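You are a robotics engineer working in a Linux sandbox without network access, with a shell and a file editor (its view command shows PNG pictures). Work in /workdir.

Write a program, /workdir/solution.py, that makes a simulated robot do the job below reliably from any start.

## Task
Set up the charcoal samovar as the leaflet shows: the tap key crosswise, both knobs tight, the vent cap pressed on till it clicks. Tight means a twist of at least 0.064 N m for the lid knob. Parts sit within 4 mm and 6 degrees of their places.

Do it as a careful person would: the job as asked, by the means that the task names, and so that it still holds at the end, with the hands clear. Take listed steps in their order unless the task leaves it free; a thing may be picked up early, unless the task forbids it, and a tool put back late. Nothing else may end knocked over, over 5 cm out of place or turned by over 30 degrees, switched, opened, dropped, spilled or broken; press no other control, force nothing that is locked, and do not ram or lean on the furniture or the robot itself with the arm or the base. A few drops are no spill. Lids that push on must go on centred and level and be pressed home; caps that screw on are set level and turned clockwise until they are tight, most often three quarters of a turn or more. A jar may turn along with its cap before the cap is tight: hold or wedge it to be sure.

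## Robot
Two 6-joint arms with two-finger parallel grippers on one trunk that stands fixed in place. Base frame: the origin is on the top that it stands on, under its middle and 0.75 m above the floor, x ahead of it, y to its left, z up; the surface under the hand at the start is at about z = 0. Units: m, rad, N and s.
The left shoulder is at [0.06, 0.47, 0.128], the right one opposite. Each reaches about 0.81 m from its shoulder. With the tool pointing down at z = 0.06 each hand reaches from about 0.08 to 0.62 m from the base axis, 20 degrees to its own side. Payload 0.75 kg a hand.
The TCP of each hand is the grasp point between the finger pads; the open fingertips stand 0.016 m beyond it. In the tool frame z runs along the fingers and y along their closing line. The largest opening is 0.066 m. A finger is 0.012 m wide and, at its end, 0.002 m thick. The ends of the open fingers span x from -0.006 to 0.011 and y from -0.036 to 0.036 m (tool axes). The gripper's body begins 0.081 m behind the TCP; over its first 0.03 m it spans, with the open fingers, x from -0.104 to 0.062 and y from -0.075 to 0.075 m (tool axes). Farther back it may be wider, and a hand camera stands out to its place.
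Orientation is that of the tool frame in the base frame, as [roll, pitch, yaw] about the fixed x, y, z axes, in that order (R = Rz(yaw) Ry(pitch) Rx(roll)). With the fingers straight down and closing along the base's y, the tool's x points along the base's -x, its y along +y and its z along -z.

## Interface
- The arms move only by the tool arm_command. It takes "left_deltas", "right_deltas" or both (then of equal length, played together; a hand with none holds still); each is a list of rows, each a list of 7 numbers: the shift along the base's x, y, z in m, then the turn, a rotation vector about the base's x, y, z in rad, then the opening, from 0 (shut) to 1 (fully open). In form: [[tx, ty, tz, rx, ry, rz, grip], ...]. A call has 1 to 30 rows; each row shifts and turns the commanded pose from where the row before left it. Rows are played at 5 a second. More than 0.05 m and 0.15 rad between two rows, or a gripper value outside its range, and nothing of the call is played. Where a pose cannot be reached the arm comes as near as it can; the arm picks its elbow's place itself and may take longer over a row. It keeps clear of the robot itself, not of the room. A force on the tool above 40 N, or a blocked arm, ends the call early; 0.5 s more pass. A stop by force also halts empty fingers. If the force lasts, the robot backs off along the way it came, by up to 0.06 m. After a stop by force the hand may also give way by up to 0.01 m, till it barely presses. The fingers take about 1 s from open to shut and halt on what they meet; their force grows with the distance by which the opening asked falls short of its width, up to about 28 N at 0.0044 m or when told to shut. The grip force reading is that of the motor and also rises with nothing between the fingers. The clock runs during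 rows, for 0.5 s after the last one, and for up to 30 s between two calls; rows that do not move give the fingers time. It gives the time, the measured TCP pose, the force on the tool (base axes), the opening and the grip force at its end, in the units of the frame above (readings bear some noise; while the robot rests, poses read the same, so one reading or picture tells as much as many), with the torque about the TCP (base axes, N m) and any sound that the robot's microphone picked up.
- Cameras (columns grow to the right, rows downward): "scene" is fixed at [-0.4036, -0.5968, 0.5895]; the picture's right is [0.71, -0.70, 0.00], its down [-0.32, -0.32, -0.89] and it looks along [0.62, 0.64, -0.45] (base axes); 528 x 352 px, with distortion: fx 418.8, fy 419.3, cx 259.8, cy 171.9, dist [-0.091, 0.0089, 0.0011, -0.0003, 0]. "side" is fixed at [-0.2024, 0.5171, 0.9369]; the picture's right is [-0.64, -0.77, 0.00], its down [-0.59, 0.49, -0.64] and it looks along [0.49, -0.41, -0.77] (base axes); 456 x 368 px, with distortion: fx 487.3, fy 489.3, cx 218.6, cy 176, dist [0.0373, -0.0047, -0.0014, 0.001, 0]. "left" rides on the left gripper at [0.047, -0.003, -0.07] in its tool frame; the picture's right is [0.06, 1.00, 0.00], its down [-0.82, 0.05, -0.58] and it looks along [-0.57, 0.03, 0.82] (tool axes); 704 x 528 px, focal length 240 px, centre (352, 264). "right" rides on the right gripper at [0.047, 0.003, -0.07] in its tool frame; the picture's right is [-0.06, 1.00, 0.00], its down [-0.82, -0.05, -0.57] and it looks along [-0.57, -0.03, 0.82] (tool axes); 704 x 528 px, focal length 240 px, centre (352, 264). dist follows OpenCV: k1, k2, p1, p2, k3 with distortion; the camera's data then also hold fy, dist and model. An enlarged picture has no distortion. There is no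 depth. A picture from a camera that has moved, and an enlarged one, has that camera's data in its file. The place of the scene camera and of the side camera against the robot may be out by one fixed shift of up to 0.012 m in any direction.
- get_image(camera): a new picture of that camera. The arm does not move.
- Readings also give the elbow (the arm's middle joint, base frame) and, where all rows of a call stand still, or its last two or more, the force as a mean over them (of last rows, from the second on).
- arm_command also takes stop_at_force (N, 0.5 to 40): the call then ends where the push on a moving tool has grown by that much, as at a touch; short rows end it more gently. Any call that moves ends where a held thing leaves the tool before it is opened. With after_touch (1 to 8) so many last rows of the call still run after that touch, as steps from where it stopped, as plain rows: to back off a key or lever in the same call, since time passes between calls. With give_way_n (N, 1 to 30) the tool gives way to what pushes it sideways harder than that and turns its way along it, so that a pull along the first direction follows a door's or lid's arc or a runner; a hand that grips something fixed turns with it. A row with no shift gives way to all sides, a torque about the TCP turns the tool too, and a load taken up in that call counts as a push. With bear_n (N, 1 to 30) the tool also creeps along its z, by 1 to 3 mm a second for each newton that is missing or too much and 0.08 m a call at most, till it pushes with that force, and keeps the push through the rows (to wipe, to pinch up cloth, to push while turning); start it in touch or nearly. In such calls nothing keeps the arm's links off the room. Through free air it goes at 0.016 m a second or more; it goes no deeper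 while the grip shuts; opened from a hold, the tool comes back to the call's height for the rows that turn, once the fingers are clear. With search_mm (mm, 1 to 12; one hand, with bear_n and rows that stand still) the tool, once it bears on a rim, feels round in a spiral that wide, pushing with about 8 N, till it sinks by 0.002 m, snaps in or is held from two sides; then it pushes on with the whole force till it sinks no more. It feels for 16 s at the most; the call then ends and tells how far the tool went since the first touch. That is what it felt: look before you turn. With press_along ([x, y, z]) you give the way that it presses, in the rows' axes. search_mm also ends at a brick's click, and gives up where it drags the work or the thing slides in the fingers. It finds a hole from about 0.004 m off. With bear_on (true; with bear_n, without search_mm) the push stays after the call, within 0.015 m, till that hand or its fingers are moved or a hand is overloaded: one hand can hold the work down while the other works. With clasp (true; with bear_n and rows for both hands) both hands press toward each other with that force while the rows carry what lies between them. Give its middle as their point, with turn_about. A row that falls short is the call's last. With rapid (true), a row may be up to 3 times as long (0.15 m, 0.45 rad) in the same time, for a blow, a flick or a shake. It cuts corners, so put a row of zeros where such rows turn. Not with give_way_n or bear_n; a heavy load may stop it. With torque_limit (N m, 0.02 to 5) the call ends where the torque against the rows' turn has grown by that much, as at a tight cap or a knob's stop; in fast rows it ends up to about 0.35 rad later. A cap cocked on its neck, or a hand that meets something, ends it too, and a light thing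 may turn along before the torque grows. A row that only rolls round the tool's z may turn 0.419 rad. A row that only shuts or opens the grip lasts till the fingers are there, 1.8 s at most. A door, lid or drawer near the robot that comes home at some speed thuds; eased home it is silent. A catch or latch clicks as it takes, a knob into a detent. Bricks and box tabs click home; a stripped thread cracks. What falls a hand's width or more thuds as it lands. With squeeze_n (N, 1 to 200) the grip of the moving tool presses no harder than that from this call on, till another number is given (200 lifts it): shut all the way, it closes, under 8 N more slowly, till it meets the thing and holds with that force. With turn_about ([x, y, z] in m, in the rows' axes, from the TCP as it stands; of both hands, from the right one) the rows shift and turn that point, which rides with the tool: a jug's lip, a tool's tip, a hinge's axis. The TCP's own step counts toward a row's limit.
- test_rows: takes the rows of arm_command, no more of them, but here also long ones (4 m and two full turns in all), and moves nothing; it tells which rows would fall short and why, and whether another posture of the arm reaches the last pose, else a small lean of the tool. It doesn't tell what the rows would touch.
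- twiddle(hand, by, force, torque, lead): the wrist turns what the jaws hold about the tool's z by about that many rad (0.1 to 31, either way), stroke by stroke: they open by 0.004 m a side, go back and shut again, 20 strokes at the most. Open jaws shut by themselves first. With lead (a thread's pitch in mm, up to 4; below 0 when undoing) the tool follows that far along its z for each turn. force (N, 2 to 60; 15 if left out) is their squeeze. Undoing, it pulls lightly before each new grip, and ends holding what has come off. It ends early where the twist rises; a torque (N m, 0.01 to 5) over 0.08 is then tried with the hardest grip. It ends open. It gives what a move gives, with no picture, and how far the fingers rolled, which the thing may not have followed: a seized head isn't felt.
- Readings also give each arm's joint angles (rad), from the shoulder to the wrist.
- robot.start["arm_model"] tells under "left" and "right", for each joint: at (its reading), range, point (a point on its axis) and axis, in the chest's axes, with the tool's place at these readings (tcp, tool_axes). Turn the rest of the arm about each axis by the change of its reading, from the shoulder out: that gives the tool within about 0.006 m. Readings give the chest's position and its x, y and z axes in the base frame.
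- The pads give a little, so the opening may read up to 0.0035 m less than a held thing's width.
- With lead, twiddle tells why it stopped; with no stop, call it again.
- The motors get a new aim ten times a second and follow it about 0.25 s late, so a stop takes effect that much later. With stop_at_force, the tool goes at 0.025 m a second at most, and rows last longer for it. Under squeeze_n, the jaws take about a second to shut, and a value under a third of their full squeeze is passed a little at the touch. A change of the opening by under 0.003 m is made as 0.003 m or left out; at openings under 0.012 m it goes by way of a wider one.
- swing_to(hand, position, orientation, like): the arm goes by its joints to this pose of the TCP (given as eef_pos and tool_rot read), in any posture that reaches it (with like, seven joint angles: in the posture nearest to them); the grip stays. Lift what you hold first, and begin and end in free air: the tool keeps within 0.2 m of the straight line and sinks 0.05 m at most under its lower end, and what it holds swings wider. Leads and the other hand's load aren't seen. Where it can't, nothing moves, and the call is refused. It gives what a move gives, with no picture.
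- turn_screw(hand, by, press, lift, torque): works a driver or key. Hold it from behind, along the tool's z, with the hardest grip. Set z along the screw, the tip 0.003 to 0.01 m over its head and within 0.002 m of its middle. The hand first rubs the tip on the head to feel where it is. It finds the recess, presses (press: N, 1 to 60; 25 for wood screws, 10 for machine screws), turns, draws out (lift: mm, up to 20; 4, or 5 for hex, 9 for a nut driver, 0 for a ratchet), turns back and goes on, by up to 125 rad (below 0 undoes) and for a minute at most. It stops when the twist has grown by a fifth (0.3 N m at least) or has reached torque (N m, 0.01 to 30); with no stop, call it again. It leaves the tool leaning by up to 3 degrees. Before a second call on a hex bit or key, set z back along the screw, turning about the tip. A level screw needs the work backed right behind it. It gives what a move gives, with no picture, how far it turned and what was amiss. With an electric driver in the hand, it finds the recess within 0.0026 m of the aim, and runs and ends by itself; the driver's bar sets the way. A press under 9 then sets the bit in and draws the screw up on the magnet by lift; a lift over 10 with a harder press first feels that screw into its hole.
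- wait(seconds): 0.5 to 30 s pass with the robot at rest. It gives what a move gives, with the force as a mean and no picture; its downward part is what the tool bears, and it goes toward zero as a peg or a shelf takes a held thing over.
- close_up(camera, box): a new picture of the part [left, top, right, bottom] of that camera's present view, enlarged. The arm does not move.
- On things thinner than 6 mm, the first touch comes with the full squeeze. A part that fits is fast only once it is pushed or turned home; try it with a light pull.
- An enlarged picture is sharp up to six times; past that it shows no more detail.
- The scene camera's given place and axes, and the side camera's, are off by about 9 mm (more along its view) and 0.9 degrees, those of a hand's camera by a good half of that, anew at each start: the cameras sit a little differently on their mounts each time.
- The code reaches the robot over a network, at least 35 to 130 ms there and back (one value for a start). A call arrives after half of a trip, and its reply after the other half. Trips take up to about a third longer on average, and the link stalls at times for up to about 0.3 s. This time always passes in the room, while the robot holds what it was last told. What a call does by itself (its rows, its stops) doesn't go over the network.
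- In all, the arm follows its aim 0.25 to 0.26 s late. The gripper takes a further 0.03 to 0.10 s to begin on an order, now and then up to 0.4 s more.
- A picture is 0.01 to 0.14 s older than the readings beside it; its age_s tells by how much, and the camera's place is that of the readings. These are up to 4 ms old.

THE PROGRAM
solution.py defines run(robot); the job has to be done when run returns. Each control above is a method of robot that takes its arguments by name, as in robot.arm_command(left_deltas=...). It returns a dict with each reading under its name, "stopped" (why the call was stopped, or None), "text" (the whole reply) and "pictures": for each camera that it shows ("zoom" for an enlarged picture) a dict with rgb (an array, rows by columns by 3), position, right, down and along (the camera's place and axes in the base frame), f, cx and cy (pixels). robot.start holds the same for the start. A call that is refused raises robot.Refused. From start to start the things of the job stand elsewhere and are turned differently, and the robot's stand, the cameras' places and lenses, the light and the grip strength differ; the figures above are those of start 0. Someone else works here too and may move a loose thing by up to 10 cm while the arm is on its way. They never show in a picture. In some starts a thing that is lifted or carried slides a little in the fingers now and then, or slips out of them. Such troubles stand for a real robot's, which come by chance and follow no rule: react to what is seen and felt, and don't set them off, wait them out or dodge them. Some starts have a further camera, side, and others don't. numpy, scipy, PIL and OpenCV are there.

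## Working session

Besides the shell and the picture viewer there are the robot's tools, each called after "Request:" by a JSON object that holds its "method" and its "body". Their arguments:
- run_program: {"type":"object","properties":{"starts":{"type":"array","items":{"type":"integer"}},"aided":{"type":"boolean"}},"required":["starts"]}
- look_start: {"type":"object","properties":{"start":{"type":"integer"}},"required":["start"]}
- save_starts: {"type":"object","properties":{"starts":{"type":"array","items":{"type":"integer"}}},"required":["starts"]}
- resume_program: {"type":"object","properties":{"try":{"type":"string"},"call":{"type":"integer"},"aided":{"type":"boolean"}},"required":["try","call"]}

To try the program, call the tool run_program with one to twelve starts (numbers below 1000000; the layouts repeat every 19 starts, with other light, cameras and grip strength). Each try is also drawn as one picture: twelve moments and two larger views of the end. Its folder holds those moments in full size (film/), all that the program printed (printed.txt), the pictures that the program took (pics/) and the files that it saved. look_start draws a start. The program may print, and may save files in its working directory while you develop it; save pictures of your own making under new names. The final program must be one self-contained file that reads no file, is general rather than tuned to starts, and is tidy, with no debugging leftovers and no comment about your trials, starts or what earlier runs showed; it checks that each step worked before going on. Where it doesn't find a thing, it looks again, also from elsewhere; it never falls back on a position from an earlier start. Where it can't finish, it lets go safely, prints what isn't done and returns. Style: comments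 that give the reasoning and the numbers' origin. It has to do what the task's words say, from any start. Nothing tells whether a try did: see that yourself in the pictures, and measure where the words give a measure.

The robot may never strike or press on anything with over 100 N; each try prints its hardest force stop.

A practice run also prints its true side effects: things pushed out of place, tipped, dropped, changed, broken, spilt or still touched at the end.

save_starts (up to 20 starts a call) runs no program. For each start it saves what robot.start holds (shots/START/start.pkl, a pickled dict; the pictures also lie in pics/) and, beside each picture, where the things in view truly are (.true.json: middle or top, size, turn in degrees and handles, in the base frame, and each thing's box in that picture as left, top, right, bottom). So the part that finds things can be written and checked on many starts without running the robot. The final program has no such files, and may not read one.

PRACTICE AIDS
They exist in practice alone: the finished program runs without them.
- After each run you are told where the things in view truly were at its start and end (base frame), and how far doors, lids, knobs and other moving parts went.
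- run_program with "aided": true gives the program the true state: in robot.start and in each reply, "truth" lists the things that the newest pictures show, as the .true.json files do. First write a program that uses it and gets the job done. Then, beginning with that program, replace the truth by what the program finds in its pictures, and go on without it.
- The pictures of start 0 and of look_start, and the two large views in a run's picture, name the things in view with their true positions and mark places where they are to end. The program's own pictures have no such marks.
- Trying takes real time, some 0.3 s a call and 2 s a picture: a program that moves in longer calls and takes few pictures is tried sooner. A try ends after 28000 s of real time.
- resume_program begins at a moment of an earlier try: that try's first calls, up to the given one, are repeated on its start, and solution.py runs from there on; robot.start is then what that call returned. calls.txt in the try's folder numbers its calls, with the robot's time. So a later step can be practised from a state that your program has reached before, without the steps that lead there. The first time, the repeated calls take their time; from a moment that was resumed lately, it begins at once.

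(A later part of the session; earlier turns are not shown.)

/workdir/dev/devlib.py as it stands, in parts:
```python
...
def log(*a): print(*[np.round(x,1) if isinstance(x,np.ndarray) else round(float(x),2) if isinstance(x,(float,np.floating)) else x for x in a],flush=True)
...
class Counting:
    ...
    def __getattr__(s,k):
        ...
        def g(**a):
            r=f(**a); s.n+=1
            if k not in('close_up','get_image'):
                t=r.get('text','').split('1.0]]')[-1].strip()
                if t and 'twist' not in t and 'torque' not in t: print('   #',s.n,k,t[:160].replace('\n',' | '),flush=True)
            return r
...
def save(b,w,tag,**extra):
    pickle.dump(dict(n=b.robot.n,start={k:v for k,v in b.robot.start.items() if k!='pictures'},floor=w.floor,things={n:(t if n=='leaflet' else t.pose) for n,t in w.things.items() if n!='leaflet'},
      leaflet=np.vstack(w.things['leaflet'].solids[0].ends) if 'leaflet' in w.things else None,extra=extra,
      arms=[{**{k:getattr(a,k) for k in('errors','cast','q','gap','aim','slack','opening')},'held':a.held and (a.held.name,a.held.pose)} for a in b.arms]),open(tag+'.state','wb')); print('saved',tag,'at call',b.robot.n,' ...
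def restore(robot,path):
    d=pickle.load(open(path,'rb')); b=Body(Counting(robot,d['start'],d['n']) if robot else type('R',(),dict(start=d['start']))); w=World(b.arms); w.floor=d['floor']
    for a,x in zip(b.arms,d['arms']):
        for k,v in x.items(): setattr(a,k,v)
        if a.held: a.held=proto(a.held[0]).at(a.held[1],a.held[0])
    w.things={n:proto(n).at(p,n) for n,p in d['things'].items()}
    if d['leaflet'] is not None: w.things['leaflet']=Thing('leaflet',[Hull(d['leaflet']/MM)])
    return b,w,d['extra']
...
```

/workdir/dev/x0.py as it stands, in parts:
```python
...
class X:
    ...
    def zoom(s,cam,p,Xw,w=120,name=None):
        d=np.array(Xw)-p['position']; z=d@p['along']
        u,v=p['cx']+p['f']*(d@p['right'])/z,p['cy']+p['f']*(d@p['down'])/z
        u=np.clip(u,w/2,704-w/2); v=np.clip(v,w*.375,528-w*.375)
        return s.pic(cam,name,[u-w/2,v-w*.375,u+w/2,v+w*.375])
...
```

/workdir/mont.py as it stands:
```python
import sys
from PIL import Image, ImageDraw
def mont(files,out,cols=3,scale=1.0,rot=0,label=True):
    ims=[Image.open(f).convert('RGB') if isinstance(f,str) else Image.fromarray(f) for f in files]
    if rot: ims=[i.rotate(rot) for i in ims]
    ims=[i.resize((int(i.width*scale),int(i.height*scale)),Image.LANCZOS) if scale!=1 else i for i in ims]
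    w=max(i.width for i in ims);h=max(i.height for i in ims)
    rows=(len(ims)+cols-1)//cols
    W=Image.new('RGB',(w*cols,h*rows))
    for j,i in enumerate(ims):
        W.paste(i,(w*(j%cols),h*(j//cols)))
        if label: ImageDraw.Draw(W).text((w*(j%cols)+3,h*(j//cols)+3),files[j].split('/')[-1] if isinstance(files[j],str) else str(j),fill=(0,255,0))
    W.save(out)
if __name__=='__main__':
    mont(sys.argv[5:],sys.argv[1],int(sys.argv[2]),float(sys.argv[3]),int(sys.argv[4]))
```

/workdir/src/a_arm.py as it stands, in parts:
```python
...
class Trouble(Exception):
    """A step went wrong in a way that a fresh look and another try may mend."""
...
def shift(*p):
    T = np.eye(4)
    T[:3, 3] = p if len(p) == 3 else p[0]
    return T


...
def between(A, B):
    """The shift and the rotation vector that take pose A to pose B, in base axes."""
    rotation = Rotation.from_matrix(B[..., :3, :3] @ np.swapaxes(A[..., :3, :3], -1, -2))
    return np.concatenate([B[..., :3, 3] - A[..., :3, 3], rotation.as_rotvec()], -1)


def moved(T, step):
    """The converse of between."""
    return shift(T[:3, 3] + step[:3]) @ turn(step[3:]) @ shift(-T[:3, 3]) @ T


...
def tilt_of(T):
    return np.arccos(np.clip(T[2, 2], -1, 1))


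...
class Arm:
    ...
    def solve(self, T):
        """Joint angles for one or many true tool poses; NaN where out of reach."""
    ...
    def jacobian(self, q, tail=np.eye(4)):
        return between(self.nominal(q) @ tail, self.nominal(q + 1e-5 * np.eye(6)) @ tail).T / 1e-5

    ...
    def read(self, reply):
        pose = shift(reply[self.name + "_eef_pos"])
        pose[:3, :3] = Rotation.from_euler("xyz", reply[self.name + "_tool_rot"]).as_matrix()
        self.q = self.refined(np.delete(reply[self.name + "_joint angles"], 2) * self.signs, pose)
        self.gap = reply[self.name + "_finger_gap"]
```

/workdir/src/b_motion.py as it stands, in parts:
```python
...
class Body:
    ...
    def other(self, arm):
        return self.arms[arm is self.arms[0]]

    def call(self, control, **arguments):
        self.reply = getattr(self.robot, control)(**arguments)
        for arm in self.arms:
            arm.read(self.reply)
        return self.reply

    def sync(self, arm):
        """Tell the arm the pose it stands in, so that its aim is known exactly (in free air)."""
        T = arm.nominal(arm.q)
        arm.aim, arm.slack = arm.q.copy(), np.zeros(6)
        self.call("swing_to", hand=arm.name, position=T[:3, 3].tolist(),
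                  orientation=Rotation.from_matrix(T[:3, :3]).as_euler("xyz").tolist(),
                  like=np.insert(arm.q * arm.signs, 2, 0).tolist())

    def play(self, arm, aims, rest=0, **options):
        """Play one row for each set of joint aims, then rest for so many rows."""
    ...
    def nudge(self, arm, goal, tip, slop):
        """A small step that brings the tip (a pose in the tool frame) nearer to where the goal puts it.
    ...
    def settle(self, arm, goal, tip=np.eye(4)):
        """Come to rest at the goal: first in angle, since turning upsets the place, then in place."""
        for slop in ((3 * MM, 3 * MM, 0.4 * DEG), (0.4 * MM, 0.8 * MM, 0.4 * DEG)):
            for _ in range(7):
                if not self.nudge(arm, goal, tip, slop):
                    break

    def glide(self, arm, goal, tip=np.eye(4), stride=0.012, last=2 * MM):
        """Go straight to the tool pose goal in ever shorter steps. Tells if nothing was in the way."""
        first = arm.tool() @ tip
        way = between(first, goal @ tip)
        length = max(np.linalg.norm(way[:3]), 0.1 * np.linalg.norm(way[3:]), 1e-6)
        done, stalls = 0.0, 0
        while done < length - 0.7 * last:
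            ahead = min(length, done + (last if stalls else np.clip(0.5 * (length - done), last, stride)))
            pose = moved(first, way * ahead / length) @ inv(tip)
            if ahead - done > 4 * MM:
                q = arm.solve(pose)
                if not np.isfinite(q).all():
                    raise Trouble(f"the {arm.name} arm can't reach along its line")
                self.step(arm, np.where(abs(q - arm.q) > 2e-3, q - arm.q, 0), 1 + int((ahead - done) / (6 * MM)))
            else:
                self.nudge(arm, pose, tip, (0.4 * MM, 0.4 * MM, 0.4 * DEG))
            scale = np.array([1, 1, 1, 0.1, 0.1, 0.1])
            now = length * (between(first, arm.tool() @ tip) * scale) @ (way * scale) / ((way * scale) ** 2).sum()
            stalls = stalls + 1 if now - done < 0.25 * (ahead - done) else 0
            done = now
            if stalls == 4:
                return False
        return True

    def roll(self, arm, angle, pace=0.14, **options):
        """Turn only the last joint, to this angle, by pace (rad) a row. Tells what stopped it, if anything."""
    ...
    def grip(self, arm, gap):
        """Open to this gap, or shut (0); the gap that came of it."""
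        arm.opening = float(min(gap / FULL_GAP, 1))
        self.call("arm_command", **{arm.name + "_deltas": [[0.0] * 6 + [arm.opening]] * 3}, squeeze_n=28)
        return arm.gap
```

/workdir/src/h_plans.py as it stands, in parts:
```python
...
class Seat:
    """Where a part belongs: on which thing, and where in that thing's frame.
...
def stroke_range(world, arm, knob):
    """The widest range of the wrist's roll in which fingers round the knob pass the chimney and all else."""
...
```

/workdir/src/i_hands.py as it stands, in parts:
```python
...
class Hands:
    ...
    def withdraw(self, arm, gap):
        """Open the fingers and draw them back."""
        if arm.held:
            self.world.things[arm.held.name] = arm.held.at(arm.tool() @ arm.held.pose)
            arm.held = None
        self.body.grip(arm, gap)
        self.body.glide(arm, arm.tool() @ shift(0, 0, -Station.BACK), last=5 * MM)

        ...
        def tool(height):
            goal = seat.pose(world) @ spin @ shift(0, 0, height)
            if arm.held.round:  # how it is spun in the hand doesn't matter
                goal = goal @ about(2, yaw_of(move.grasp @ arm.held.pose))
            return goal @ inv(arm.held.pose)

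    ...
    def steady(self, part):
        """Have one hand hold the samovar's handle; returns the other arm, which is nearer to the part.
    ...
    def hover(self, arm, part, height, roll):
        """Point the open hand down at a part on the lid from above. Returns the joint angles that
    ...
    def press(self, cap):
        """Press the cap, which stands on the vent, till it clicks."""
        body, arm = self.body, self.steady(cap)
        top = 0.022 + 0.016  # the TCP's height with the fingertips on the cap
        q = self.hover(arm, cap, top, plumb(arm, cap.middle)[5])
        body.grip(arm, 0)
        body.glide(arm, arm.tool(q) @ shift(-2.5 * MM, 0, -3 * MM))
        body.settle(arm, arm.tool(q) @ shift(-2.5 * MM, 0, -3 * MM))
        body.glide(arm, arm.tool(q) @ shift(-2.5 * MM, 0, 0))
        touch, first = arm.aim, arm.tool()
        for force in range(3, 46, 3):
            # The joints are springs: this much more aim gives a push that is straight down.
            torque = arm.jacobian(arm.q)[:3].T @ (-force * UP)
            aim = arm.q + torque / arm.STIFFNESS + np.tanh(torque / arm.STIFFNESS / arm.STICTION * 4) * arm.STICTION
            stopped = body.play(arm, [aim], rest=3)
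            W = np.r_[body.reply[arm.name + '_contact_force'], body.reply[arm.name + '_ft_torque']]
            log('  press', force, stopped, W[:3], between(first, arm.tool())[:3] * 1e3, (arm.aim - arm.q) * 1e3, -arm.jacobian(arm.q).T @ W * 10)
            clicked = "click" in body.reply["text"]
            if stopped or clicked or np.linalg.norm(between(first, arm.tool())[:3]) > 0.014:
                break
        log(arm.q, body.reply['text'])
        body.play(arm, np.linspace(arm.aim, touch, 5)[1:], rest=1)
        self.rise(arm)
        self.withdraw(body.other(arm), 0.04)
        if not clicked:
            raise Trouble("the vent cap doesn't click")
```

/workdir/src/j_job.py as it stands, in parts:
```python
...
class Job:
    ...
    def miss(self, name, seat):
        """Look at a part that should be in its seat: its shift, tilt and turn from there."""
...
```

Request:
{"method": "resume_program", "body": {"try": "026_start0", "call": 935}}

```text
start 0: the program ran to its end; ended at 2071 s after 144 calls; force stops 1, the hardest at 40 N; side effects: none; picture: runs/028_start0/film.png
truly, at the start (base frame, m): tap key middle [0.225, 0.125, 0.039], turned -117.0 degrees; ring lid middle [0.335, 0.197, 0.023], turned -90.0 degrees; samovar crown middle [0.198, 0.25, 0.028], turned -17.0 degrees; small teapot middle [0.359, -0.255, 0.046], turned 51.0 degrees; small teapot lid middle [0.169, -0.298, 0.024], turned -36.0 degrees; lid knob middle [0.223, -0.223, 0.021], turned -19.0 degrees; lid knob middle [0.145, -0.211, 0.021], turned 110.0 degrees; steam vent cap middle [0.118, 0.107, 0.01], turned -134.0 degrees; charcoal samovar middle [0.269, -0.025, 0.125], turned -90.0 degrees; tea board middle [0.275, -0.025, 0.017], turned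 -90.0 degrees; charcoal samovar leaflet middle [0.539, 0.28, 0.133], turned -91.0 degrees
truly, at the end (base frame, m): tap key middle [0.191, -0.028, 0.131], turned -91.0 degrees; ring lid middle [0.31, -0.026, 0.202], turned -99.0 degrees; samovar crown middle [0.199, 0.249, 0.028], turned -17.0 degrees; small teapot middle [0.361, -0.26, 0.046], turned 65.0 degrees; small teapot lid middle [0.17, -0.299, 0.024], turned -36.0 degrees; lid knob middle [0.319, 0.027, 0.214], turned 149.0 degrees; lid knob middle [0.302, -0.079, 0.214], turned -98.0 degrees; steam vent cap middle [0.259, -0.018, 0.209], turned 167.0 degrees; charcoal samovar middle [0.271, -0.027, 0.125], turned -89.0 degrees; tea board middle [0.276, -0.026, 0.017], turned -90.0 degrees; charcoal samovar leaflet middle [0.539, 0.28, 0.133], turned -91.0 degrees
80.5 55.6  2.5 11.8 -0.3]
   # 1063 arm_command stops so far: 1, the hardest at 40 N | stopped in row 3 (right hand): the force on the tool passed its limit at 40 N (the readings are from after the stop); the c
  press 15 stopped in row 3 (right hand): the force on the tool passed its limit at 40 N (the readings are from after the stop); the commanded pose is now the measured one [4.2 6.4 7. ] [ 0.8 -2.5 -2.8] [0. 0. 0. 0. 0. 0.] [ 6.4 24.  27.6  3.3 13.1  0.1]
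[ 1.2  0.5  0.8 -0.   1.8 -0.1] time_s: 2043.3
left_eef_pos: [0.3129, 0.0921, 0.1648]
left_tool_rot: [1.803, 0.043, 0.054]
left_contact_force: [-1.7, 4.3, 0.4]
left_mean force: [-0.53, 2.25, 1.68]
left_ft_torque: [-0.04, 0.02, 0.11]
left_finger_gap: 0.0156
left_grasp_force: 28.4
left_joint angles: [0.644, 0.106, 0.0, 2.238, 1.915, 0.923, 2.379]
left_elbow: [0.133, 0.4149, 0.42]
right_eef_pos: [0.2598, -0.0139, 0.2372]
right_tool_rot: [-3.102, 0.044, -1.918]
right_contact_force: [4.2, 6.4, 7.0]
right_mean force: [8.63, 20.2, 32.44]
right_ft_torque: [-0.25, 0.08, 0.0]
right_finger_gap: 0.0
right_grasp_force: 0.0
right_joint angles: [1.173, 0.513, 0.0, 0.801, -0.038, 1.784, -0.059]
right_elbow: [0.1369, -0.2861, 0.36]
right joints allow a turn about the tool's z of: [2.967, -2.967]
chest position: [-0.0, -0.0001, 0.128]
chest axes: [[1.0, 0.0, 0.0001], [0.0, 1.0, 0.0], [-0.0001, 0.0, 1.0]]
stops so far: 1, the hardest at 40 N
stopped in row 3 (right hand): the force on the tool passed its limit at 40 N (the readings are from after the stop); the commanded pose is now the measured one
   # 1064 arm_command stops so far: 1, the hardest at 40 N
   # 1065 arm_command stops so far: 1, the hardest at 40 N
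   # 1066 arm_command stops so far: 1, the hardest at 40 N
   # 1067 arm_command stops so far: 1, the hardest at 40 N
   # 1068 arm_command stops so far: 1, the hardest at 40 N
   # 1069 arm_command stops so far: 1, the hardest at 40 N
   # 1070 arm_command stops so far: 1, the hardest at 40 N
   # 1071 arm_command stops so far: 1, the hardest at 40 N
   # 1072 arm_command stops so far: 1, the hardest at 40 N
   # 1073 arm_command stops so far: 1, the hardest at 40 N
the vent cap doesn't click
   # 1074 arm_command stops so far: 1, the hardest at 40 N
   # 1076 arm_command stops so far: 1, the hardest at 40 N
   # 1078 arm_command stops so far: 1, the hardest at 40 N
 locate vent cap [  0.1  -0.7  -1.2 -12.7   4.5   0.1] 0.79 base 0.8
check vent cap [-0.6  0.3 -0.1] 0.47 0.0
saved cap at call 1079 t 2070.6
```

```bash
cd /workdir; head -n 32 runs/028_start0/printed.txt | cut -c1-330
```

```text
vent cap left True 5.02 lean 70.0 [32.9 32.9]
 sight vent cap [-0.3  0.  -0.2 -0.1 -0.8 -1.3] 0.86
 at [  0.   -0.7   1.  -14.6  -6.6  -4.7]
 gap 16.0
 locate vent cap [ 0.3 -0.3 -0.5 15.8 13.1  0.2] 0.86 base 0.81
 hover [-0.1 -0.2 -0.4 -1.6  2.4 -7.1]
 down True [ 0.4 -1.   1.   2.7 -3.7  1. ]
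 locate vent cap [-0.4 -0.3 -0.4 14.5 48.7 -0.4] 0.85 base 0.86
 miss [  -0.8    0.7   -1.2   -2.    54.2 -536.9]
 locate vent cap [  0.3  -0.7   0.2  -2.8 -49.6  -0.4] 0.85 base 0.85
check vent cap [-0.6  0.7 -1.2] 0.54 0.0
saved capset at call 1012 t 1961.0
 sight samovar [-0.9 -0.8 -0.2 -6.1  6.5  2.6] 0.52
 at [ 0.   0.4  1.2  1.  -2.2 -1.7]
 gap 15.6
 sight vent cap [ 0.1  0.5 -0.2 -2.   0.1  0. ] 0.75
   # 1059 arm_command heard: snap
  press 3 None [ 6.6 14.9 19.6] [ 0.9 -1.7 -3.3] [-1.8 22.6 -5.2 13.3  7.7 -0.6] [ 0.4 77.4 74.4 -0.2 31.   0. ]
  press 6 None [ 8.3 19.4 24.5] [ 0.6 -1.9 -3.4] [-3.4 29.8  9.8 13.1  7.2  2.3] [-0.9 96.8 95.1 -0.  41.1  0.1]
  press 9 None [ 8.5 21.2 27.4] [ 0.5 -1.9 -3.4] [-2.  38.9  8.6 12.7 14.8 -0.1] [ -3.8 109.6 106.5  -0.5  45.3   0.3]
  press 12 None [ 2.3  2.3 15.9] [ 0.5 -2.3 -3.6] [-2.9 46.3  8.5 18.3 18.4  2.3] [ 6.  80.5 55.6  2.5 11.8 -0.3]
   # 1063 arm_command stops so far: 1, the hardest at 40 N | stopped in row 3 (right hand): the force on the tool passed its limit at 40 N (the readings are from after the stop); the c
  press 15 stopped in row 3 (right hand): the force on the tool passed its limit at 40 N (the readings are from after the stop); the commanded pose is now the measured one [4.2 6.4 7. ] [ 0.8 -2.5 -2.8] [0. 0. 0. 0. 0. 0.] [ 6.4 24.  27.6  3.3 13.1  0.1]
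[ 1.2  0.5  0.8 -0.   1.8 -0.1] time_s: 2043.3
left_eef_pos: [0.3129, 0.0921, 0.1648]
left_tool_rot: [1.803, 0.043, 0.054]
left_contact_force: [-1.7, 4.3, 0.4]
left_mean force: [-0.53, 2.25, 1.68]
left_ft_torque: [-0.04, 0.02, 0.11]
left_finger_gap: 0.0156
left_grasp_force: 28.4
left_joint angles: [0.644, 0.106, 0.0, 2.238, 1.915, 0.923, 2.379]
```

```bash
cd /workdir; python3 - <<'E'
s=open('dev/devlib.py').read()
s=s.replace("""t=r.get('text','').split('1.0]]')[-1].strip()""","""t=' | '.join(l for l in r.get('text','').split('1.0]]')[-1].strip().split('\\n') if 'so far' not in l)""")
open('dev/devlib.py','w').write(s)
s=open('src/i_hands.py').read()
old=s[s.index("        touch, first = arm.aim, arm.tool()"):]
new='''        first = arm.tool()
        for force in range(4, 31, 3):
            stopped = body.play(arm, [arm.aim], rest=9, bear_n=force)
            log('  press', force, stopped, np.array(body.reply[arm.name + '_mean force']), between(first, arm.tool()) * 1e3)
            clicked = "snap" in body.reply["text"]
            if stopped or clicked or np.linalg.norm(between(first, arm.tool())[:3]) > 0.014:
                break
        body.call("arm_command", **{arm.name + "_deltas": [[0, 0, 0.005, 0, 0, 0, 0]] * 6})
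        log('  up', between(first, arm.tool()) * 1e3)
        body.sync(arm)
        self.withdraw(body.other(arm), 0.04)
        if not clicked:
            raise Trouble("the vent cap doesn't click")
'''
open('src/i_hands.py','w').write(s.replace(old,new))
E
cat > solution.py <<'E'
import sys; sys.path.insert(0,'/workdir/dev')
from devlib import *
def run(robot):
    b,w,_=restore(robot,'/workdir/runs/028_start0/capset.state'); j=Job(b,w); h=j.hands
    try: h.press(w.things['vent cap'])
    except Trouble as e: print(e)
    j.miss('vent cap',Seat('ring lid',(-VENT,0,.011),0));  save(b,w,'cap')
E
```

```text
(no output)
```

Request:
{"method": "resume_program", "body": {"try": "028_start0", "call": 1012}}

```text
start 0: the program ran to its end; ended at 2077 s after 64 calls; force stops 1, the hardest at 40 N; side effects: none; picture: runs/029_start0/film.png
truly, at the start (base frame, m): tap key middle [0.225, 0.125, 0.039], turned -117.0 degrees; ring lid middle [0.335, 0.197, 0.023], turned -90.0 degrees; samovar crown middle [0.198, 0.25, 0.028], turned -17.0 degrees; small teapot middle [0.359, -0.255, 0.046], turned 51.0 degrees; small teapot lid middle [0.169, -0.298, 0.024], turned -36.0 degrees; lid knob middle [0.223, -0.223, 0.021], turned -19.0 degrees; lid knob middle [0.145, -0.211, 0.021], turned 110.0 degrees; steam vent cap middle [0.118, 0.107, 0.01], turned -134.0 degrees; charcoal samovar middle [0.269, -0.025, 0.125], turned -90.0 degrees; tea board middle [0.275, -0.025, 0.017], turned -90.0 degrees; charcoal samovar leaflet middle [0.539, 0.28, 0.133], turned -91.0 degrees
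truly, at the end (base frame, m): tap key middle [0.192, -0.028, 0.131], turned -91.0 degrees; ring lid middle [0.311, -0.026, 0.202], turned -99.0 degrees; samovar crown middle [0.199, 0.249, 0.028], turned -17.0 degrees; small teapot middle [0.362, -0.26, 0.046], turned 65.0 degrees; small teapot lid middle [0.17, -0.299, 0.024], turned -36.0 degrees; lid knob middle [0.32, 0.027, 0.214], turned 149.0 degrees; lid knob middle [0.302, -0.079, 0.214], turned -99.0 degrees; steam vent cap middle [0.259, -0.017, 0.21], turned 167.0 degrees; charcoal samovar middle [0.271, -0.027, 0.125], turned -89.0 degrees; tea board middle [0.276, -0.026, 0.017], turned -90.0 degrees; charcoal samovar leaflet middle [0.539, 0.28, 0.133], turned -91.0 degrees
 sight samovar [ 0.3 -0.9 -0.3 -7.2  0.5  2.4] 0.53
 at [ -0.1  -0.5   0.    3.4   2.1 -10.8]
 gap 15.6
 sight vent cap [ 0.4  0.5 -0.1 -2.4 -0.3  0. ] 0.78
   # 1055 arm_command heard: snap
  press 4 None [ 7.5 17.8 11.6] [-0.4 -0.7 -0.1 15.2 -9.1  0.1]
  press 7 None [ 7.8 17.7 16. ] [ -0.7  -1.1  -0.1  28.8 -16.4   1.8]
  press 10 None [ 7.1 16.5 19.2] [ -0.9  -1.2  -0.1  40.1 -20.7   1.8]
  press 13 None [ 7.  16.1 22. ] [ -1.   -1.6  -0.1  53.4 -26.    1.8]
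  press 16 None [ 5.8 14.1 25.4] [ -1.1  -1.8  -0.2  65.7 -32.5   1.8]
  press 19 None [ 5.5 13.5 29.3] [ -1.   -2.1  -0.3  75.8 -36.5   1.7]
  press 22 None [ 5.3 11.6 31.9] [ -1.1  -2.3  -0.3  81.7 -40.6   1.7]
   # 1063 arm_command stopped in row 4 (right hand): the force on the tool passed its limit at 40 N (the readings are from after the stop); the commanded pose is now the measured one
  press 25 stopped in row 4 (right hand): the force on the tool passed its limit at 40 N (the readings are from after the stop); the commanded pose is now the measured one [ 5.1 11.  33.8] [ -0.9  -2.3   0.1  90.2 -46.3   1.5]
  up [ -1.5  -3.9  32.4  92.4 -46.8   1.2]
the vent cap doesn't click
 locate vent cap [ 0.5 -0.4 -0.1 -9.5 -1.7  0. ] 0.87 base 0.86
check vent cap [-0.5  0.7  1.2] 0.07 0.0
saved cap at call 1076 t 2076.9
```

```bash
cd /workdir; python3 - <<'E'
s=open('src/i_hands.py').read()
old=s[s.index("        body.glide(arm, arm.tool(q) @ shift(-2.5 * MM, 0, 0))"):]
new='''        raise Trouble("stop")
'''
open('src/i_hands.py','w').write(s.replace(old,new))
E
cat > solution.py <<'E'
import sys; sys.path.insert(0,'/workdir/dev')
from devlib import *
def shot(robot,p):
    for cam in ('scene','side'):
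        c=robot.start['pictures'][cam] if cam in robot.start.get('pictures',{}) else None
        c=c or robot.get_image(camera=cam)['pictures'][cam]
        d=np.array(p)-c['position']; u=np.array([d@c['right'],d@c['down']])/(d@c['along'])*c['f']+[c['cx'],c['cy']]
        robot.start.setdefault('pictures',{})[cam]=c
        robot.close_up(camera=cam,box=[float(u[0]-36),float(u[1]-32),float(u[0]+36),float(u[1]+22)])
def run(robot):
    b,w,_=restore(robot,'/workdir/runs/028_start0/capset.state'); j=Job(b,w); h=j.hands
    cap=w.things['vent cap']
    try: h.press(cap)
    except Trouble as e: print(e)
    save(b,w,'overcap')
    arm=b.arms[1]; first=arm.tool(); p=cap.middle
    shot(b.robot,p)
    for k in range(1,16):
        b.nudge(arm,shift(0,0,-1*MM)@moved(first,np.r_[0,0,between(first,arm.tool())[2],0,0,0]),np.eye(4),(0.4*MM,0.3*MM,0.4*DEG))
        log(k,between(first,arm.tool())*1e3,(arm.aim-arm.q)*1e3,np.array(b.reply.get('right_mean force',0)))
        if k%3==0: shot(b.robot,p)
        if b.reply.get('right_mean force',[0,0,0])[2]>27: break
    shot(b.robot,p)
E
```

```text
(no output)
```

Request:
{"method": "resume_program", "body": {"try": "028_start0", "call": 1012}}

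```text
start 0: the program ran to its end; ended at 2048 s after 71 calls; force stops 0; side effects: sam body is still touched; picture: runs/030_start0/film.png
truly, at the start (base frame, m): tap key middle [0.225, 0.125, 0.039], turned -117.0 degrees; ring lid middle [0.335, 0.197, 0.023], turned -90.0 degrees; samovar crown middle [0.198, 0.25, 0.028], turned -17.0 degrees; small teapot middle [0.359, -0.255, 0.046], turned 51.0 degrees; small teapot lid middle [0.169, -0.298, 0.024], turned -36.0 degrees; lid knob middle [0.223, -0.223, 0.021], turned -19.0 degrees; lid knob middle [0.145, -0.211, 0.021], turned 110.0 degrees; steam vent cap middle [0.118, 0.107, 0.01], turned -134.0 degrees; charcoal samovar middle [0.269, -0.025, 0.125], turned -90.0 degrees; tea board middle [0.275, -0.025, 0.017], turned -90.0 degrees; charcoal samovar leaflet middle [0.539, 0.28, 0.133], turned -91.0 degrees
truly, at the end (base frame, m): tap key middle [0.191, -0.028, 0.131], turned -91.0 degrees; ring lid middle [0.311, -0.026, 0.202], turned -99.0 degrees; samovar crown middle [0.199, 0.249, 0.028], turned -17.0 degrees; small teapot middle [0.361, -0.26, 0.046], turned 65.0 degrees; small teapot lid middle [0.17, -0.299, 0.024], turned -36.0 degrees; lid knob middle [0.319, 0.028, 0.214], turned 149.0 degrees; lid knob middle [0.302, -0.079, 0.214], turned -98.0 degrees; steam vent cap middle [0.259, -0.018, 0.21], turned 167.0 degrees; charcoal samovar middle [0.271, -0.026, 0.125], turned -89.0 degrees; tea board middle [0.276, -0.026, 0.017], turned -90.0 degrees; charcoal samovar leaflet middle [0.539, 0.28, 0.133], turned -91.0 degrees
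 sight samovar [ 0.4 -0.8 -0.4 -7.1 -0.1  1.8] 0.53
 at [-0.5  0.1 -0.4  3.2  5.2  2.9]
 gap 15.6
 sight vent cap [ 0.3  0.5 -0.2 -2.  -0.1  0. ] 0.77
stop
saved overcap at call 1060 t 2038.5
1 [ 0.1  0.3 -1.   0.4 -0.2 -0. ] [ -5.8 -30.6  10.   17.3  -6.3   1.4] [ 9.6 21.2  9.9]
2 [-0.2  0.1 -0.7  0.8  1.7  0.1] [ -5.5 -29.6  12.5  15.4  -6.8   1.2] [ 6.3 15.2  6.1]
3 [-0.3 -0.2 -2.3 -2.9  3.   0.1] [ -5.5 -29.4  10.1  15.6  -7.    1.3] [ 6.4 16.   6.7]
4 [-0.   0.2 -2.5 -0.8  2.2  0. ] [ -5.3 -29.4  13.   15.5  -8.    1.5] [ 8.  18.2  8.9]
   # 1071 arm_command heard: snap
5 [-0.1 -1.  -3.7 -5.8  3.1 -1.8] [ -4.9 -26.2   6.5  16.9  -6.4   0.4] [3.5 7.4 1.6]
6 [-1.1 -0.3 -2.6 -2.3  2.8  2. ] [ -7.  -25.5  12.4  17.1 -13.2   0.3] [-1.8 -4.7 -5. ]
7 [ 0.4  0.3 -2.6  0.9 -3.8 -0.1] [ -6.6 -26.1  13.7  10.1 -12.    0.1] [1.6 3.9 0.7]
8 [ 0.4  0.3 -2.6  0.9 -3.8 -0.1] [ -6.6 -26.1  13.7  10.1 -12.    0.1] [1.6 3.9 0.7]
9 [ 0.4  0.3 -2.6  0.9 -3.8 -0.1] [ -6.6 -26.1  13.7  10.1 -12.    0.1] [1.6 3.9 0.7]
10 [ 0.4  0.3 -2.6  0.9 -3.8 -0.1] [ -6.6 -26.1  13.7  10.1 -12.    0.1] [1.6 3.9 0.7]
11 [ 0.4  0.3 -2.6  0.9 -3.8 -0.1] [ -6.6 -26.1  13.7  10.1 -12.    0.1] [1.6 3.9 0.7]
12 [ 0.4  0.3 -2.6  0.9 -3.8 -0.1] [ -6.6 -26.1  13.7  10.1 -12.    0.1] [1.6 3.9 0.7]
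13 [ 0.4  0.3 -2.6  0.9 -3.8 -0.1] [ -6.6 -26.1  13.7  10.1 -12.    0.1] [1.6 3.9 0.7]
14 [ 0.4  0.3 -2.6  0.9 -3.8 -0.1] [ -6.6 -26.1  13.7  10.1 -12.    0.1] [1.6 3.9 0.7]
15 [ 0.4  0.3 -2.6  0.9 -3.8 -0.1] [ -6.6 -26.1  13.7  10.1 -12.    0.1] [1.6 3.9 0.7]
```

```bash
cd /workdir; ls runs/030_start0/pics | grep png | tail -20 | tr '\n' ' '; python3 - <<'E'
import glob,sys
sys.path.insert(0,'/workdir')
from mont import mont
from PIL import Image
f=sorted(glob.glob('runs/030_start0/pics/*zoom.png'))[-14:]
print(Image.open(f[0]).size)
mont([f[0],f[2],f[4],f[1],f[3],f[5]],'v/a.png',3,0.9)
E
```

```text
1082_zoom.png 1098_zoom.png 1116_zoom.png 1131_scene.png 1132_zoom.png 1133_side.png 1134_zoom.png 1138_zoom.png 1139_zoom.png 1143_zoom.png 1144_zoom.png 1146_zoom.png 1147_zoom.png 1148_zoom.png 1149_zoom.png 1150_zoom.png 1151_zoom.png 1152_zoom.png 1153_zoom.png (528, 354)
```

View /workdir/v/a.png

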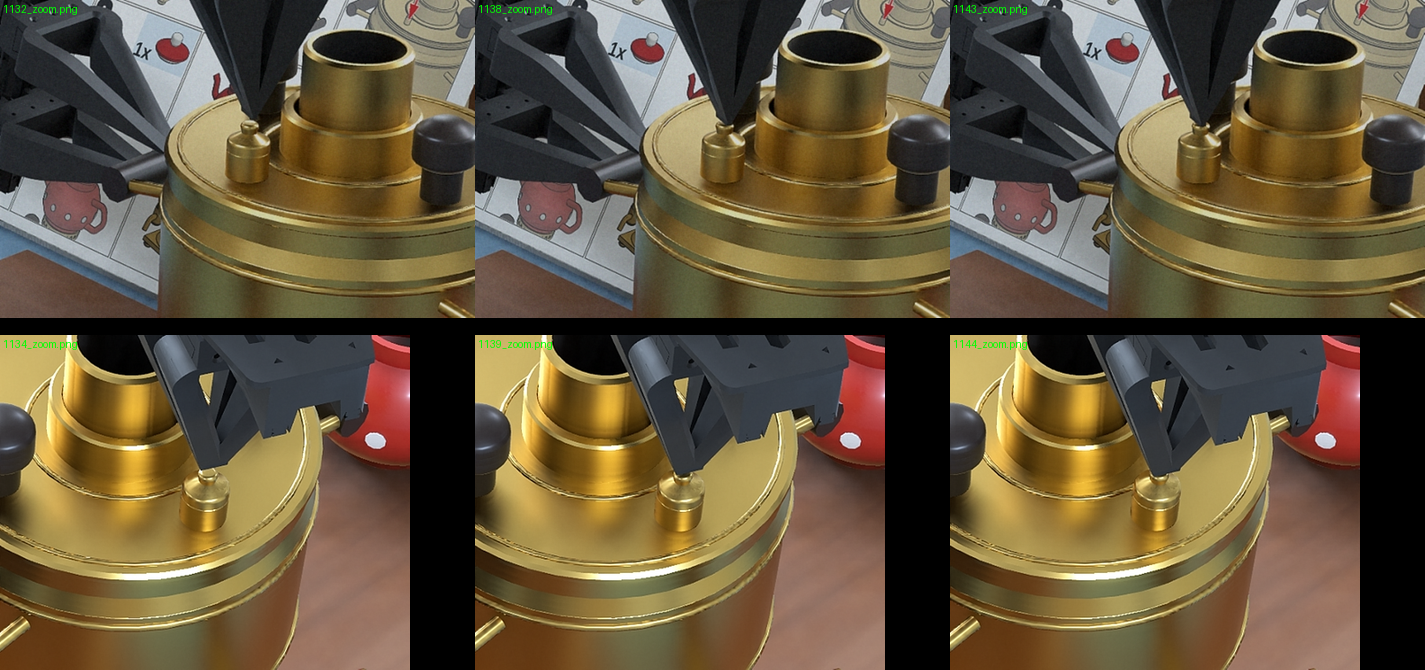

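```bash
cd /workdir; cat > solution.py <<'E'
import sys; sys.path.insert(0,'/workdir/dev')
from devlib import *
def shot(robot,p):
    for cam in ('scene',):
        c=robot.start['pictures'][cam] if cam in robot.start.get('pictures',{}) else None
        c=c or robot.get_image(camera=cam)['pictures'][cam]
        d=np.array(p)-c['position']; u=np.array([d@c['right'],d@c['down']])/(d@c['along'])*c['f']+[c['cx'],c['cy']]
        robot.start.setdefault('pictures',{})[cam]=c
        robot.close_up(camera=cam,box=[float(u[0]-36),float(u[1]-32),float(u[0]+36),float(u[1]+22)])
def pull(b,h,arm,cap,q):
    b.grip(arm,0.028); T=arm.tool(q)@shift(-2.5*MM,0,0)
    b.glide(arm,T@shift(0,0,0.016)); b.settle(arm,T@shift(0,0,0.016)); log('gap',b.grip(arm,0)*1e3); shot(b.robot,cap.middle)
    b.glide(arm,T@shift(0,0,0.011)); shot(b.robot,cap.middle); log('up',between(T,arm.tool())*1e3)
    b.glide(arm,T@shift(0,0,0.016)); b.grip(arm,0.028); b.glide(arm,T@shift(0,0,-0.004))
def run(robot):
    b,w,_=restore(robot,'/workdir/runs/030_start0/overcap.state'); j=Job(b,w); h=j.hands
    cap=w.things['vent cap']; arm=b.arms[1]
    T=arm.tool()@shift(2.5*MM,0,3*MM); q=arm.solve(T)
    pull(b,h,arm,cap,q)
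    b.grip(arm,0); T=arm.tool(q)@shift(-2.5*MM,0,0)
    b.settle(arm,T@shift(0,0,-3*MM)); print('touch')
    b.glide(arm,T); first=arm.tool(); touch=arm.aim
    for force in range(3,22,3):
        aim = touch + arm.jacobian(arm.q)[:3].T @ (-force * UP) / arm.STIFFNESS
        b.play(arm,[aim],rest=3); log(force,between(first,arm.tool())[:3]*1e3,np.array(b.reply['right_mean force']))
        if 'snap' in b.reply['text']: break
    b.play(arm,[touch],rest=1); b.glide(arm,T@shift(0,0,-3*MM))
    pull(b,h,arm,cap,q)
E
```

```text
(no output)
```

Request:
{"method": "resume_program", "body": {"try": "030_start0", "call": 1060}}

```text
start 0: the program ran to its end; ended at 2112 s after 64 calls; force stops 0; side effects: sam body is still touched; picture: runs/031_start0/film.png
truly, at the start (base frame, m): tap key middle [0.225, 0.125, 0.039], turned -117.0 degrees; ring lid middle [0.335, 0.197, 0.023], turned -90.0 degrees; samovar crown middle [0.198, 0.25, 0.028], turned -17.0 degrees; small teapot middle [0.359, -0.255, 0.046], turned 51.0 degrees; small teapot lid middle [0.169, -0.298, 0.024], turned -36.0 degrees; lid knob middle [0.223, -0.223, 0.021], turned -19.0 degrees; lid knob middle [0.145, -0.211, 0.021], turned 110.0 degrees; steam vent cap middle [0.118, 0.107, 0.01], turned -134.0 degrees; charcoal samovar middle [0.269, -0.025, 0.125], turned -90.0 degrees; tea board middle [0.275, -0.025, 0.017], turned -90.0 degrees; charcoal samovar leaflet middle [0.539, 0.28, 0.133], turned -91.0 degrees
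truly, at the end (base frame, m): tap key middle [0.191, -0.028, 0.131], turned -91.0 degrees; ring lid middle [0.31, -0.026, 0.202], turned -100.0 degrees; samovar crown middle [0.199, 0.249, 0.028], turned -17.0 degrees; small teapot middle [0.361, -0.26, 0.046], turned 65.0 degrees; small teapot lid middle [0.17, -0.299, 0.024], turned -36.0 degrees; lid knob middle [0.32, 0.027, 0.214], turned 148.0 degrees; lid knob middle [0.301, -0.079, 0.214], turned -99.0 degrees; steam vent cap middle [0.259, -0.017, 0.21], turned 168.0 degrees; charcoal samovar middle [0.271, -0.027, 0.125], turned -89.0 degrees; tea board middle [0.276, -0.026, 0.017], turned -90.0 degrees; charcoal samovar leaflet middle [0.539, 0.28, 0.133], turned -91.0 degrees
gap 16.0
up [  0.3  -0.7 -12.3   7.9   1.1  -1.3]
   # 1079 arm_command heard: snap
touch
3 [-0.2  0.1 -2. ] [-3.7 -8.6 -1.8]
6 [-0.2  0.1 -2. ] [ 5.8 12.6 17.7]
9 [-0.2  0.1 -2.1] [ -5.  -11.6   0.6]
12 [-0.2  0.1 -2. ] [-1.1 -1.4 11.1]
15 [-0.2  0.1 -2.1] [ 4.8 12.9 24.8]
18 [-0.2  0.1 -2.2] [ 4.1 10.3 26. ]
21 [-0.3  0.1 -2.2] [-2.9 -5.6 16.2]
gap 16.0
up [  1.1  -0.3 -11.2   5.2   7.4  -1.5]
```

```bash
cd /workdir; python3 - <<'E'
import glob,sys
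sys.path.insert(0,'/workdir')
from mont import mont
f=sorted(glob.glob('runs/031_start0/pics/*zoom.png'))[-4:]
mont(f,'v/a.png',2,1.2)
E
tail -n 66 runs/031_start0/calls.txt | head -30 | tr '\n' ';'
```

```text
1059 2037.3 s arm_command;1060 2038.5 s arm_command;1061 2040.0 s arm_command;1062 2041.4 s arm_command;1063 2042.6 s arm_command;1064 2043.8 s arm_command;1065 2045.0 s arm_command;1066 2046.1 s arm_command;1067 2047.5 s arm_command;1068 2047.5 s get_image;1069 2047.6 s close_up;1070 2048.8 s arm_command;1071 2050.0 s arm_command;1072 2051.2 s arm_command;1073 2052.3 s arm_command;1074 2052.4 s close_up;1075 2053.6 s arm_command;1076 2054.8 s arm_command;1077 2055.9 s arm_command;1078 2057.1 s arm_command;1079 2058.5 s arm_command;1080 2059.8 s arm_command;1081 2061.0 s arm_command;1082 2062.2 s arm_command;1083 2063.4 s arm_command;1084 2064.9 s arm_command;1085 2066.1 s arm_command;1086 2067.3 s arm_command;1087 2068.5 s arm_command;1088 2069.7 s arm_command;
```

View /workdir/v/a.png

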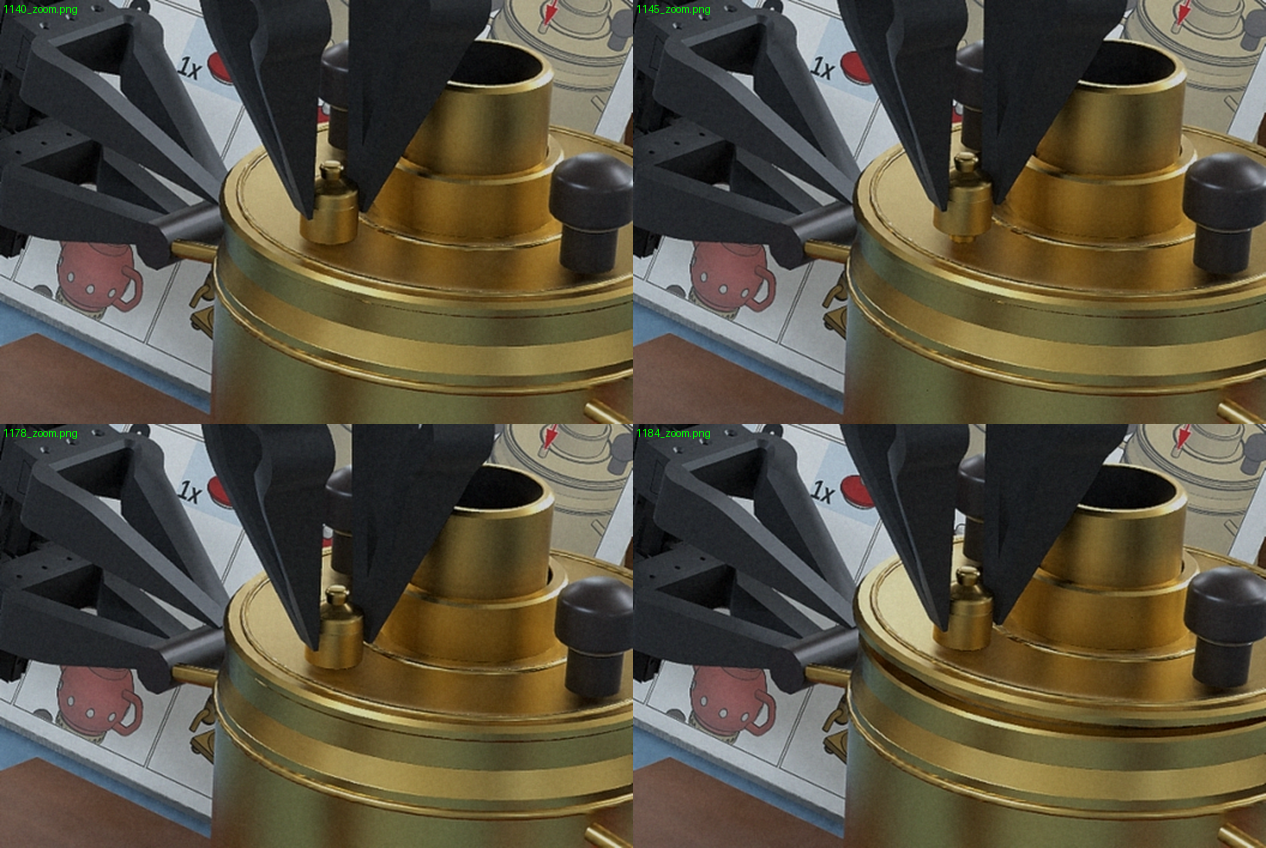

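```bash
cd /workdir
grep -n -E "stroke|check|saved" runs/026_start0/printed.txt | cut -c1-170
```

```text
5:  stroke 1.9 0.01 None [-1.5  0.4  0.7]
6:  stroke 1.89 0.05 None [ 0.7  0.  -0.4]
7:  stroke 1.89 0.08 None [ 1.1 -0.6  0.2]
8:  stroke 1.89 0.03 None [1.7 1.1 0.7]
9:  stroke 1.89 0.03 None [-1.9 -1.3 -3.2]
10:  stroke 1.89 0.04 None [1.4 0.2 0.1]
11:  stroke 1.89 0.05 None [-0.7 -1.8 -0.9]
12:  stroke 1.89 0.09 None [-0.2 -0.4 -1. ]
13:  stroke 1.89 0.03 None [1.3 1.  0.1]
14:  stroke 1.88 0.0 None [ 0.5  0.4 -0.1]
15:  stroke 1.89 0.0 None [ 0.7  0.7 -0.1]
16:  stroke 1.89 0.04 None [0.6 0.6 0.6]
17:  stroke 1.89 0.08 None [ 1.4  1.6 -0.2]
18:  stroke 0.22 -0.08 the amount asked; the commanded pose is now the measured one [-1.2  0.4  0.9]
19:  stroke 0.28 -0.02 the amount asked; the commanded pose is now the measured one [-3.4  0.3  1.6]
21:check first knob [-4.4  0.3  0.1] 0.2 0.0
23:check ring lid [ 1.3 -0.1  0.8] 0.32 -4.53
24:saved knob1 at call 624 t 1227.4
35:check second knob [ 0.5 -0.3 -0.2] 0.09 0.0
36:saved knob2set at call 695 t 1358.3
41:  stroke 1.59 0.02 None [-0.2  0.8  4.3]
42:  stroke 1.59 0.03 None [0.4 0.2 3.6]
43:  stroke 1.59 0.09 None [0.6 0.2 5.6]
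44:  stroke 1.59 0.01 None [-0.9  3.   1.9]
45:  stroke 1.59 0.03 None [-2.3 -0.1 -0.9]
46:  stroke 1.6 0.07 None [0.3 2.9 6.5]
47:  stroke 1.59 0.02 None [-0.8  0.7  8.3]
48:  stroke 1.59 0.06 None [-0.6  0.9  0.3]
49:  stroke 1.59 -0.02 None [ 0.6 -1.1  1. ]
50:  stroke 1.59 0.02 None [0.5 1.5 5.5]
51:  stroke 1.59 0.05 None [-0.3  0.6 -1.9]
52:  stroke 1.59 0.05 None [-0.   0.9  0.2]
53:  stroke 1.59 0.02 None [0.3 0.2 2.9]
54:  stroke 1.6 0.1 None [0.4 0.3 0.1]
55:  stroke 1.59 0.06 None [-2.7  2.4 13.6]
56:  stroke 1.36 -0.06 the amount asked; the commanded pose is now the measured one [-1.2 -1.2  3.9]
57:  stroke 0.24 0.0 the amount asked; the commanded pose is now the measured one [ 2.4  0.2 -0.4]
59:check second knob [ 5.5 -0.8  0. ] 0.85 0.0
61:check ring lid [-1.1 -0.3  0.4] 0.16 -11.32
62:saved knob2 at call 935 t 1811.2
73:check vent cap [-0.5 -0.5 -1.7] 0.36 0.0
74:saved capset at call 990 t 1921.9
```

```bash
cd /workdir; cat > solution.py <<'E'
import sys; sys.path.insert(0,'/workdir/dev')
from devlib import *
def run(robot):
    body,w,_=restore(robot,'/workdir/runs/026_start0/knob2set.state'); j=Job(body,w); h=j.hands
    knob=w.things['second knob']
    arm = h.steady(knob)
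    low, high = stroke_range(w, arm, knob)
    q = h.hover(arm, knob, 0.032, (low + high) / 2)
    body.glide(arm, arm.tool(q)); save(body,w,'atknob',q=q,low=low,high=high)
    print(q.round(3),low,high,tilt_of(arm.tool(q)@DOWN)/DEG)
    def show(t): log(t,body.robot.n,between(arm.tool(q), arm.tool())[:3] * 1e3,np.round((arm.q-q)[:5]*1e3).astype(int),np.round((arm.aim-q)[:5]*1e3).astype(int))
    for k in range(6):
        body.grip(arm, 0.031); show('open')
        body.roll(arm, low); show('back')
        body.settle(arm, arm.tool(np.r_[q[:5], low])); show('sett')
        body.grip(arm, 0); show('grip')
        body.roll(arm, high, 0.1, torque_limit=0.05); show('roll')
E
```

```text
(no output)
```

Request:
{"method": "resume_program", "body": {"try": "026_start0", "call": 695}}

```text
start 0: the program ran to its end; ended at 1529 s after 95 calls; force stops 0; side effects: sam knob1 is still touched; sam body is still touched; picture: runs/032_start0/film.png
truly, at the start (base frame, m): tap key middle [0.225, 0.125, 0.039], turned -117.0 degrees; ring lid middle [0.335, 0.197, 0.023], turned -90.0 degrees; samovar crown middle [0.198, 0.25, 0.028], turned -17.0 degrees; small teapot middle [0.359, -0.255, 0.046], turned 51.0 degrees; small teapot lid middle [0.169, -0.298, 0.024], turned -36.0 degrees; lid knob middle [0.223, -0.223, 0.021], turned -19.0 degrees; lid knob middle [0.145, -0.211, 0.021], turned 110.0 degrees; steam vent cap middle [0.118, 0.107, 0.01], turned -134.0 degrees; charcoal samovar middle [0.269, -0.025, 0.125], turned -90.0 degrees; tea board middle [0.275, -0.025, 0.017], turned -90.0 degrees; charcoal samovar leaflet middle [0.539, 0.28, 0.133], turned -91.0 degrees
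truly, at the end (base frame, m): tap key middle [0.191, -0.028, 0.131], turned -91.0 degrees; ring lid middle [0.31, -0.025, 0.202], turned -97.0 degrees; samovar crown middle [0.199, 0.25, 0.028], turned -17.0 degrees; small teapot middle [0.361, -0.26, 0.046], turned 65.0 degrees; small teapot lid middle [0.17, -0.298, 0.024], turned -36.0 degrees; lid knob middle [0.317, 0.029, 0.216], turned -27.0 degrees; lid knob middle [0.304, -0.078, 0.214], turned -96.0 degrees; steam vent cap middle [0.118, 0.107, 0.01], turned -141.0 degrees; charcoal samovar middle [0.27, -0.026, 0.125], turned -89.0 degrees; tea board middle [0.276, -0.025, 0.017], turned -90.0 degrees; charcoal samovar leaflet middle [0.539, 0.28, 0.133], turned -91.0 degrees
 sight samovar [ 0.3  0.1 -0.2  4.5 -0.8 -6.3] 0.45
 at [-0.3  0.2 -0.1  6.   1.  -1.1]
 gap 15.6
 sight second knob [-0.1 -0.2 -0.8 -1.5 -0.6  0. ] 0.68
saved atknob at call 724 t 1406.8
[-1.04  0.65  0.58 -0.02  1.92  0.6 ] -0.19999999999999796 1.4000000000000035 0.0
open 725 [-0.7  0.5 -1.1] [-1 -7 16  0 -7] [  6 -57  43   0 -30]
back 726 [-0.6  1.  -3. ] [  0  -9  27  -1 -12] [  6 -57  43   0 -30]
sett 729 [-0.2  0.1  0.3] [  1 -16  28  -2 -21] [  6 -65  43   0 -43]
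grip 730 [-0.   0.4  0.7] [  2 -17  28  -4 -21] [  6 -65  43   0 -43]
roll 731 [-0.1  0.4  4.6] [  0 -21  23   0 -21] [  6 -65  43   0 -43]
open 732 [0.  0.3 4.8] [  0 -22  23   2 -22] [  6 -65  43   0 -43]
back 733 [-0.4  0.6  2.5] [  1 -23  33  -2 -25] [  6 -65  43   0 -43]
sett 741 [-0.2  1.2  0.8] [  1 -34  59   0 -43] [  6 -78  77   0 -61]
grip 742 [-0.3  1.2  0.9] [  2 -35  60  -2 -43] [  6 -78  77   0 -61]
roll 743 [-0.1  1.4  0.9] [  2 -41  70  -1 -51] [  6 -78  77   0 -61]
open 744 [-0.6  2.1  4.7] [  1 -42  59  -1 -41] [  6 -78  77   0 -61]
back 745 [-0.3  2.   1.9] [  1 -43  70   1 -49] [  6 -78  77   0 -61]
sett 758 [ 0.2 -0.7 -3.3] [ -3 -47  97   8 -79] [  3 -85 105   1 -91]
grip 759 [ 0.  -0.3 -3. ] [ -2 -47  95   4 -76] [  3 -85 105   1 -91]
roll 760 [-0.2  0.7  1.1] [  0 -53  91   1 -71] [  3 -85 105   1 -91]
open 761 [-0.1  0.5  1.4] [  0 -53  89   1 -72] [  3 -85 105   1 -91]
back 762 [-0.1 -0.6 -0.2] [ -1 -53  96   2 -80] [  3 -85 105   1 -91]
sett 774 [ 0.6 -0.2 -5.9] [ -3 -56 121   9 -96] [   3  -85  125   12 -104]
grip 775 [ 1.5  0.5 -5.8] [ -1 -56 121  11 -95] [   3  -85  125   12 -104]
roll 776 [-0.1  0.1 -3.6] [ -4 -56 113  10 -89] [   3  -85  125   12 -104]
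open 777 [-0.2  0.5 -0.1] [ -3 -57 102   9 -80] [   3  -85  125   12 -104]
back 778 [ 0.3  0.6 -3.2] [ -4 -58 114  12 -89] [   3  -85  125   12 -104]
sett 780 [ 0.4  0.5 -0.4] [  0 -58 105   4 -84] [  6 -85 104   7 -95]
grip 781 [ 0.9  0.7 -0.1] [  0 -58 104   6 -85] [  6 -85 104   7 -95]
roll 782 [2.4 0.9 1.5] [  3 -58  98   6 -83] [  6 -85 104   7 -95]
open 783 [2.2 0.8 1.7] [  2 -58  98   7 -84] [  6 -85 104   7 -95]
back 784 [1.3 0.5 5.6] [  0 -58  84   7 -75] [  6 -85 104   7 -95]
sett 788 [-0.4  0.2 -2. ] [ -2 -58 110   3 -86] [   6  -85  139   -3 -107]
grip 789 [ 1.6  1.3 -2.1] [  3 -57 110   3 -87] [   6  -85  139   -3 -107]
roll 790 [ 1.5  2.8 -2.6] [  4 -67 128   3 -95] [   6  -85  139   -3 -107]
```

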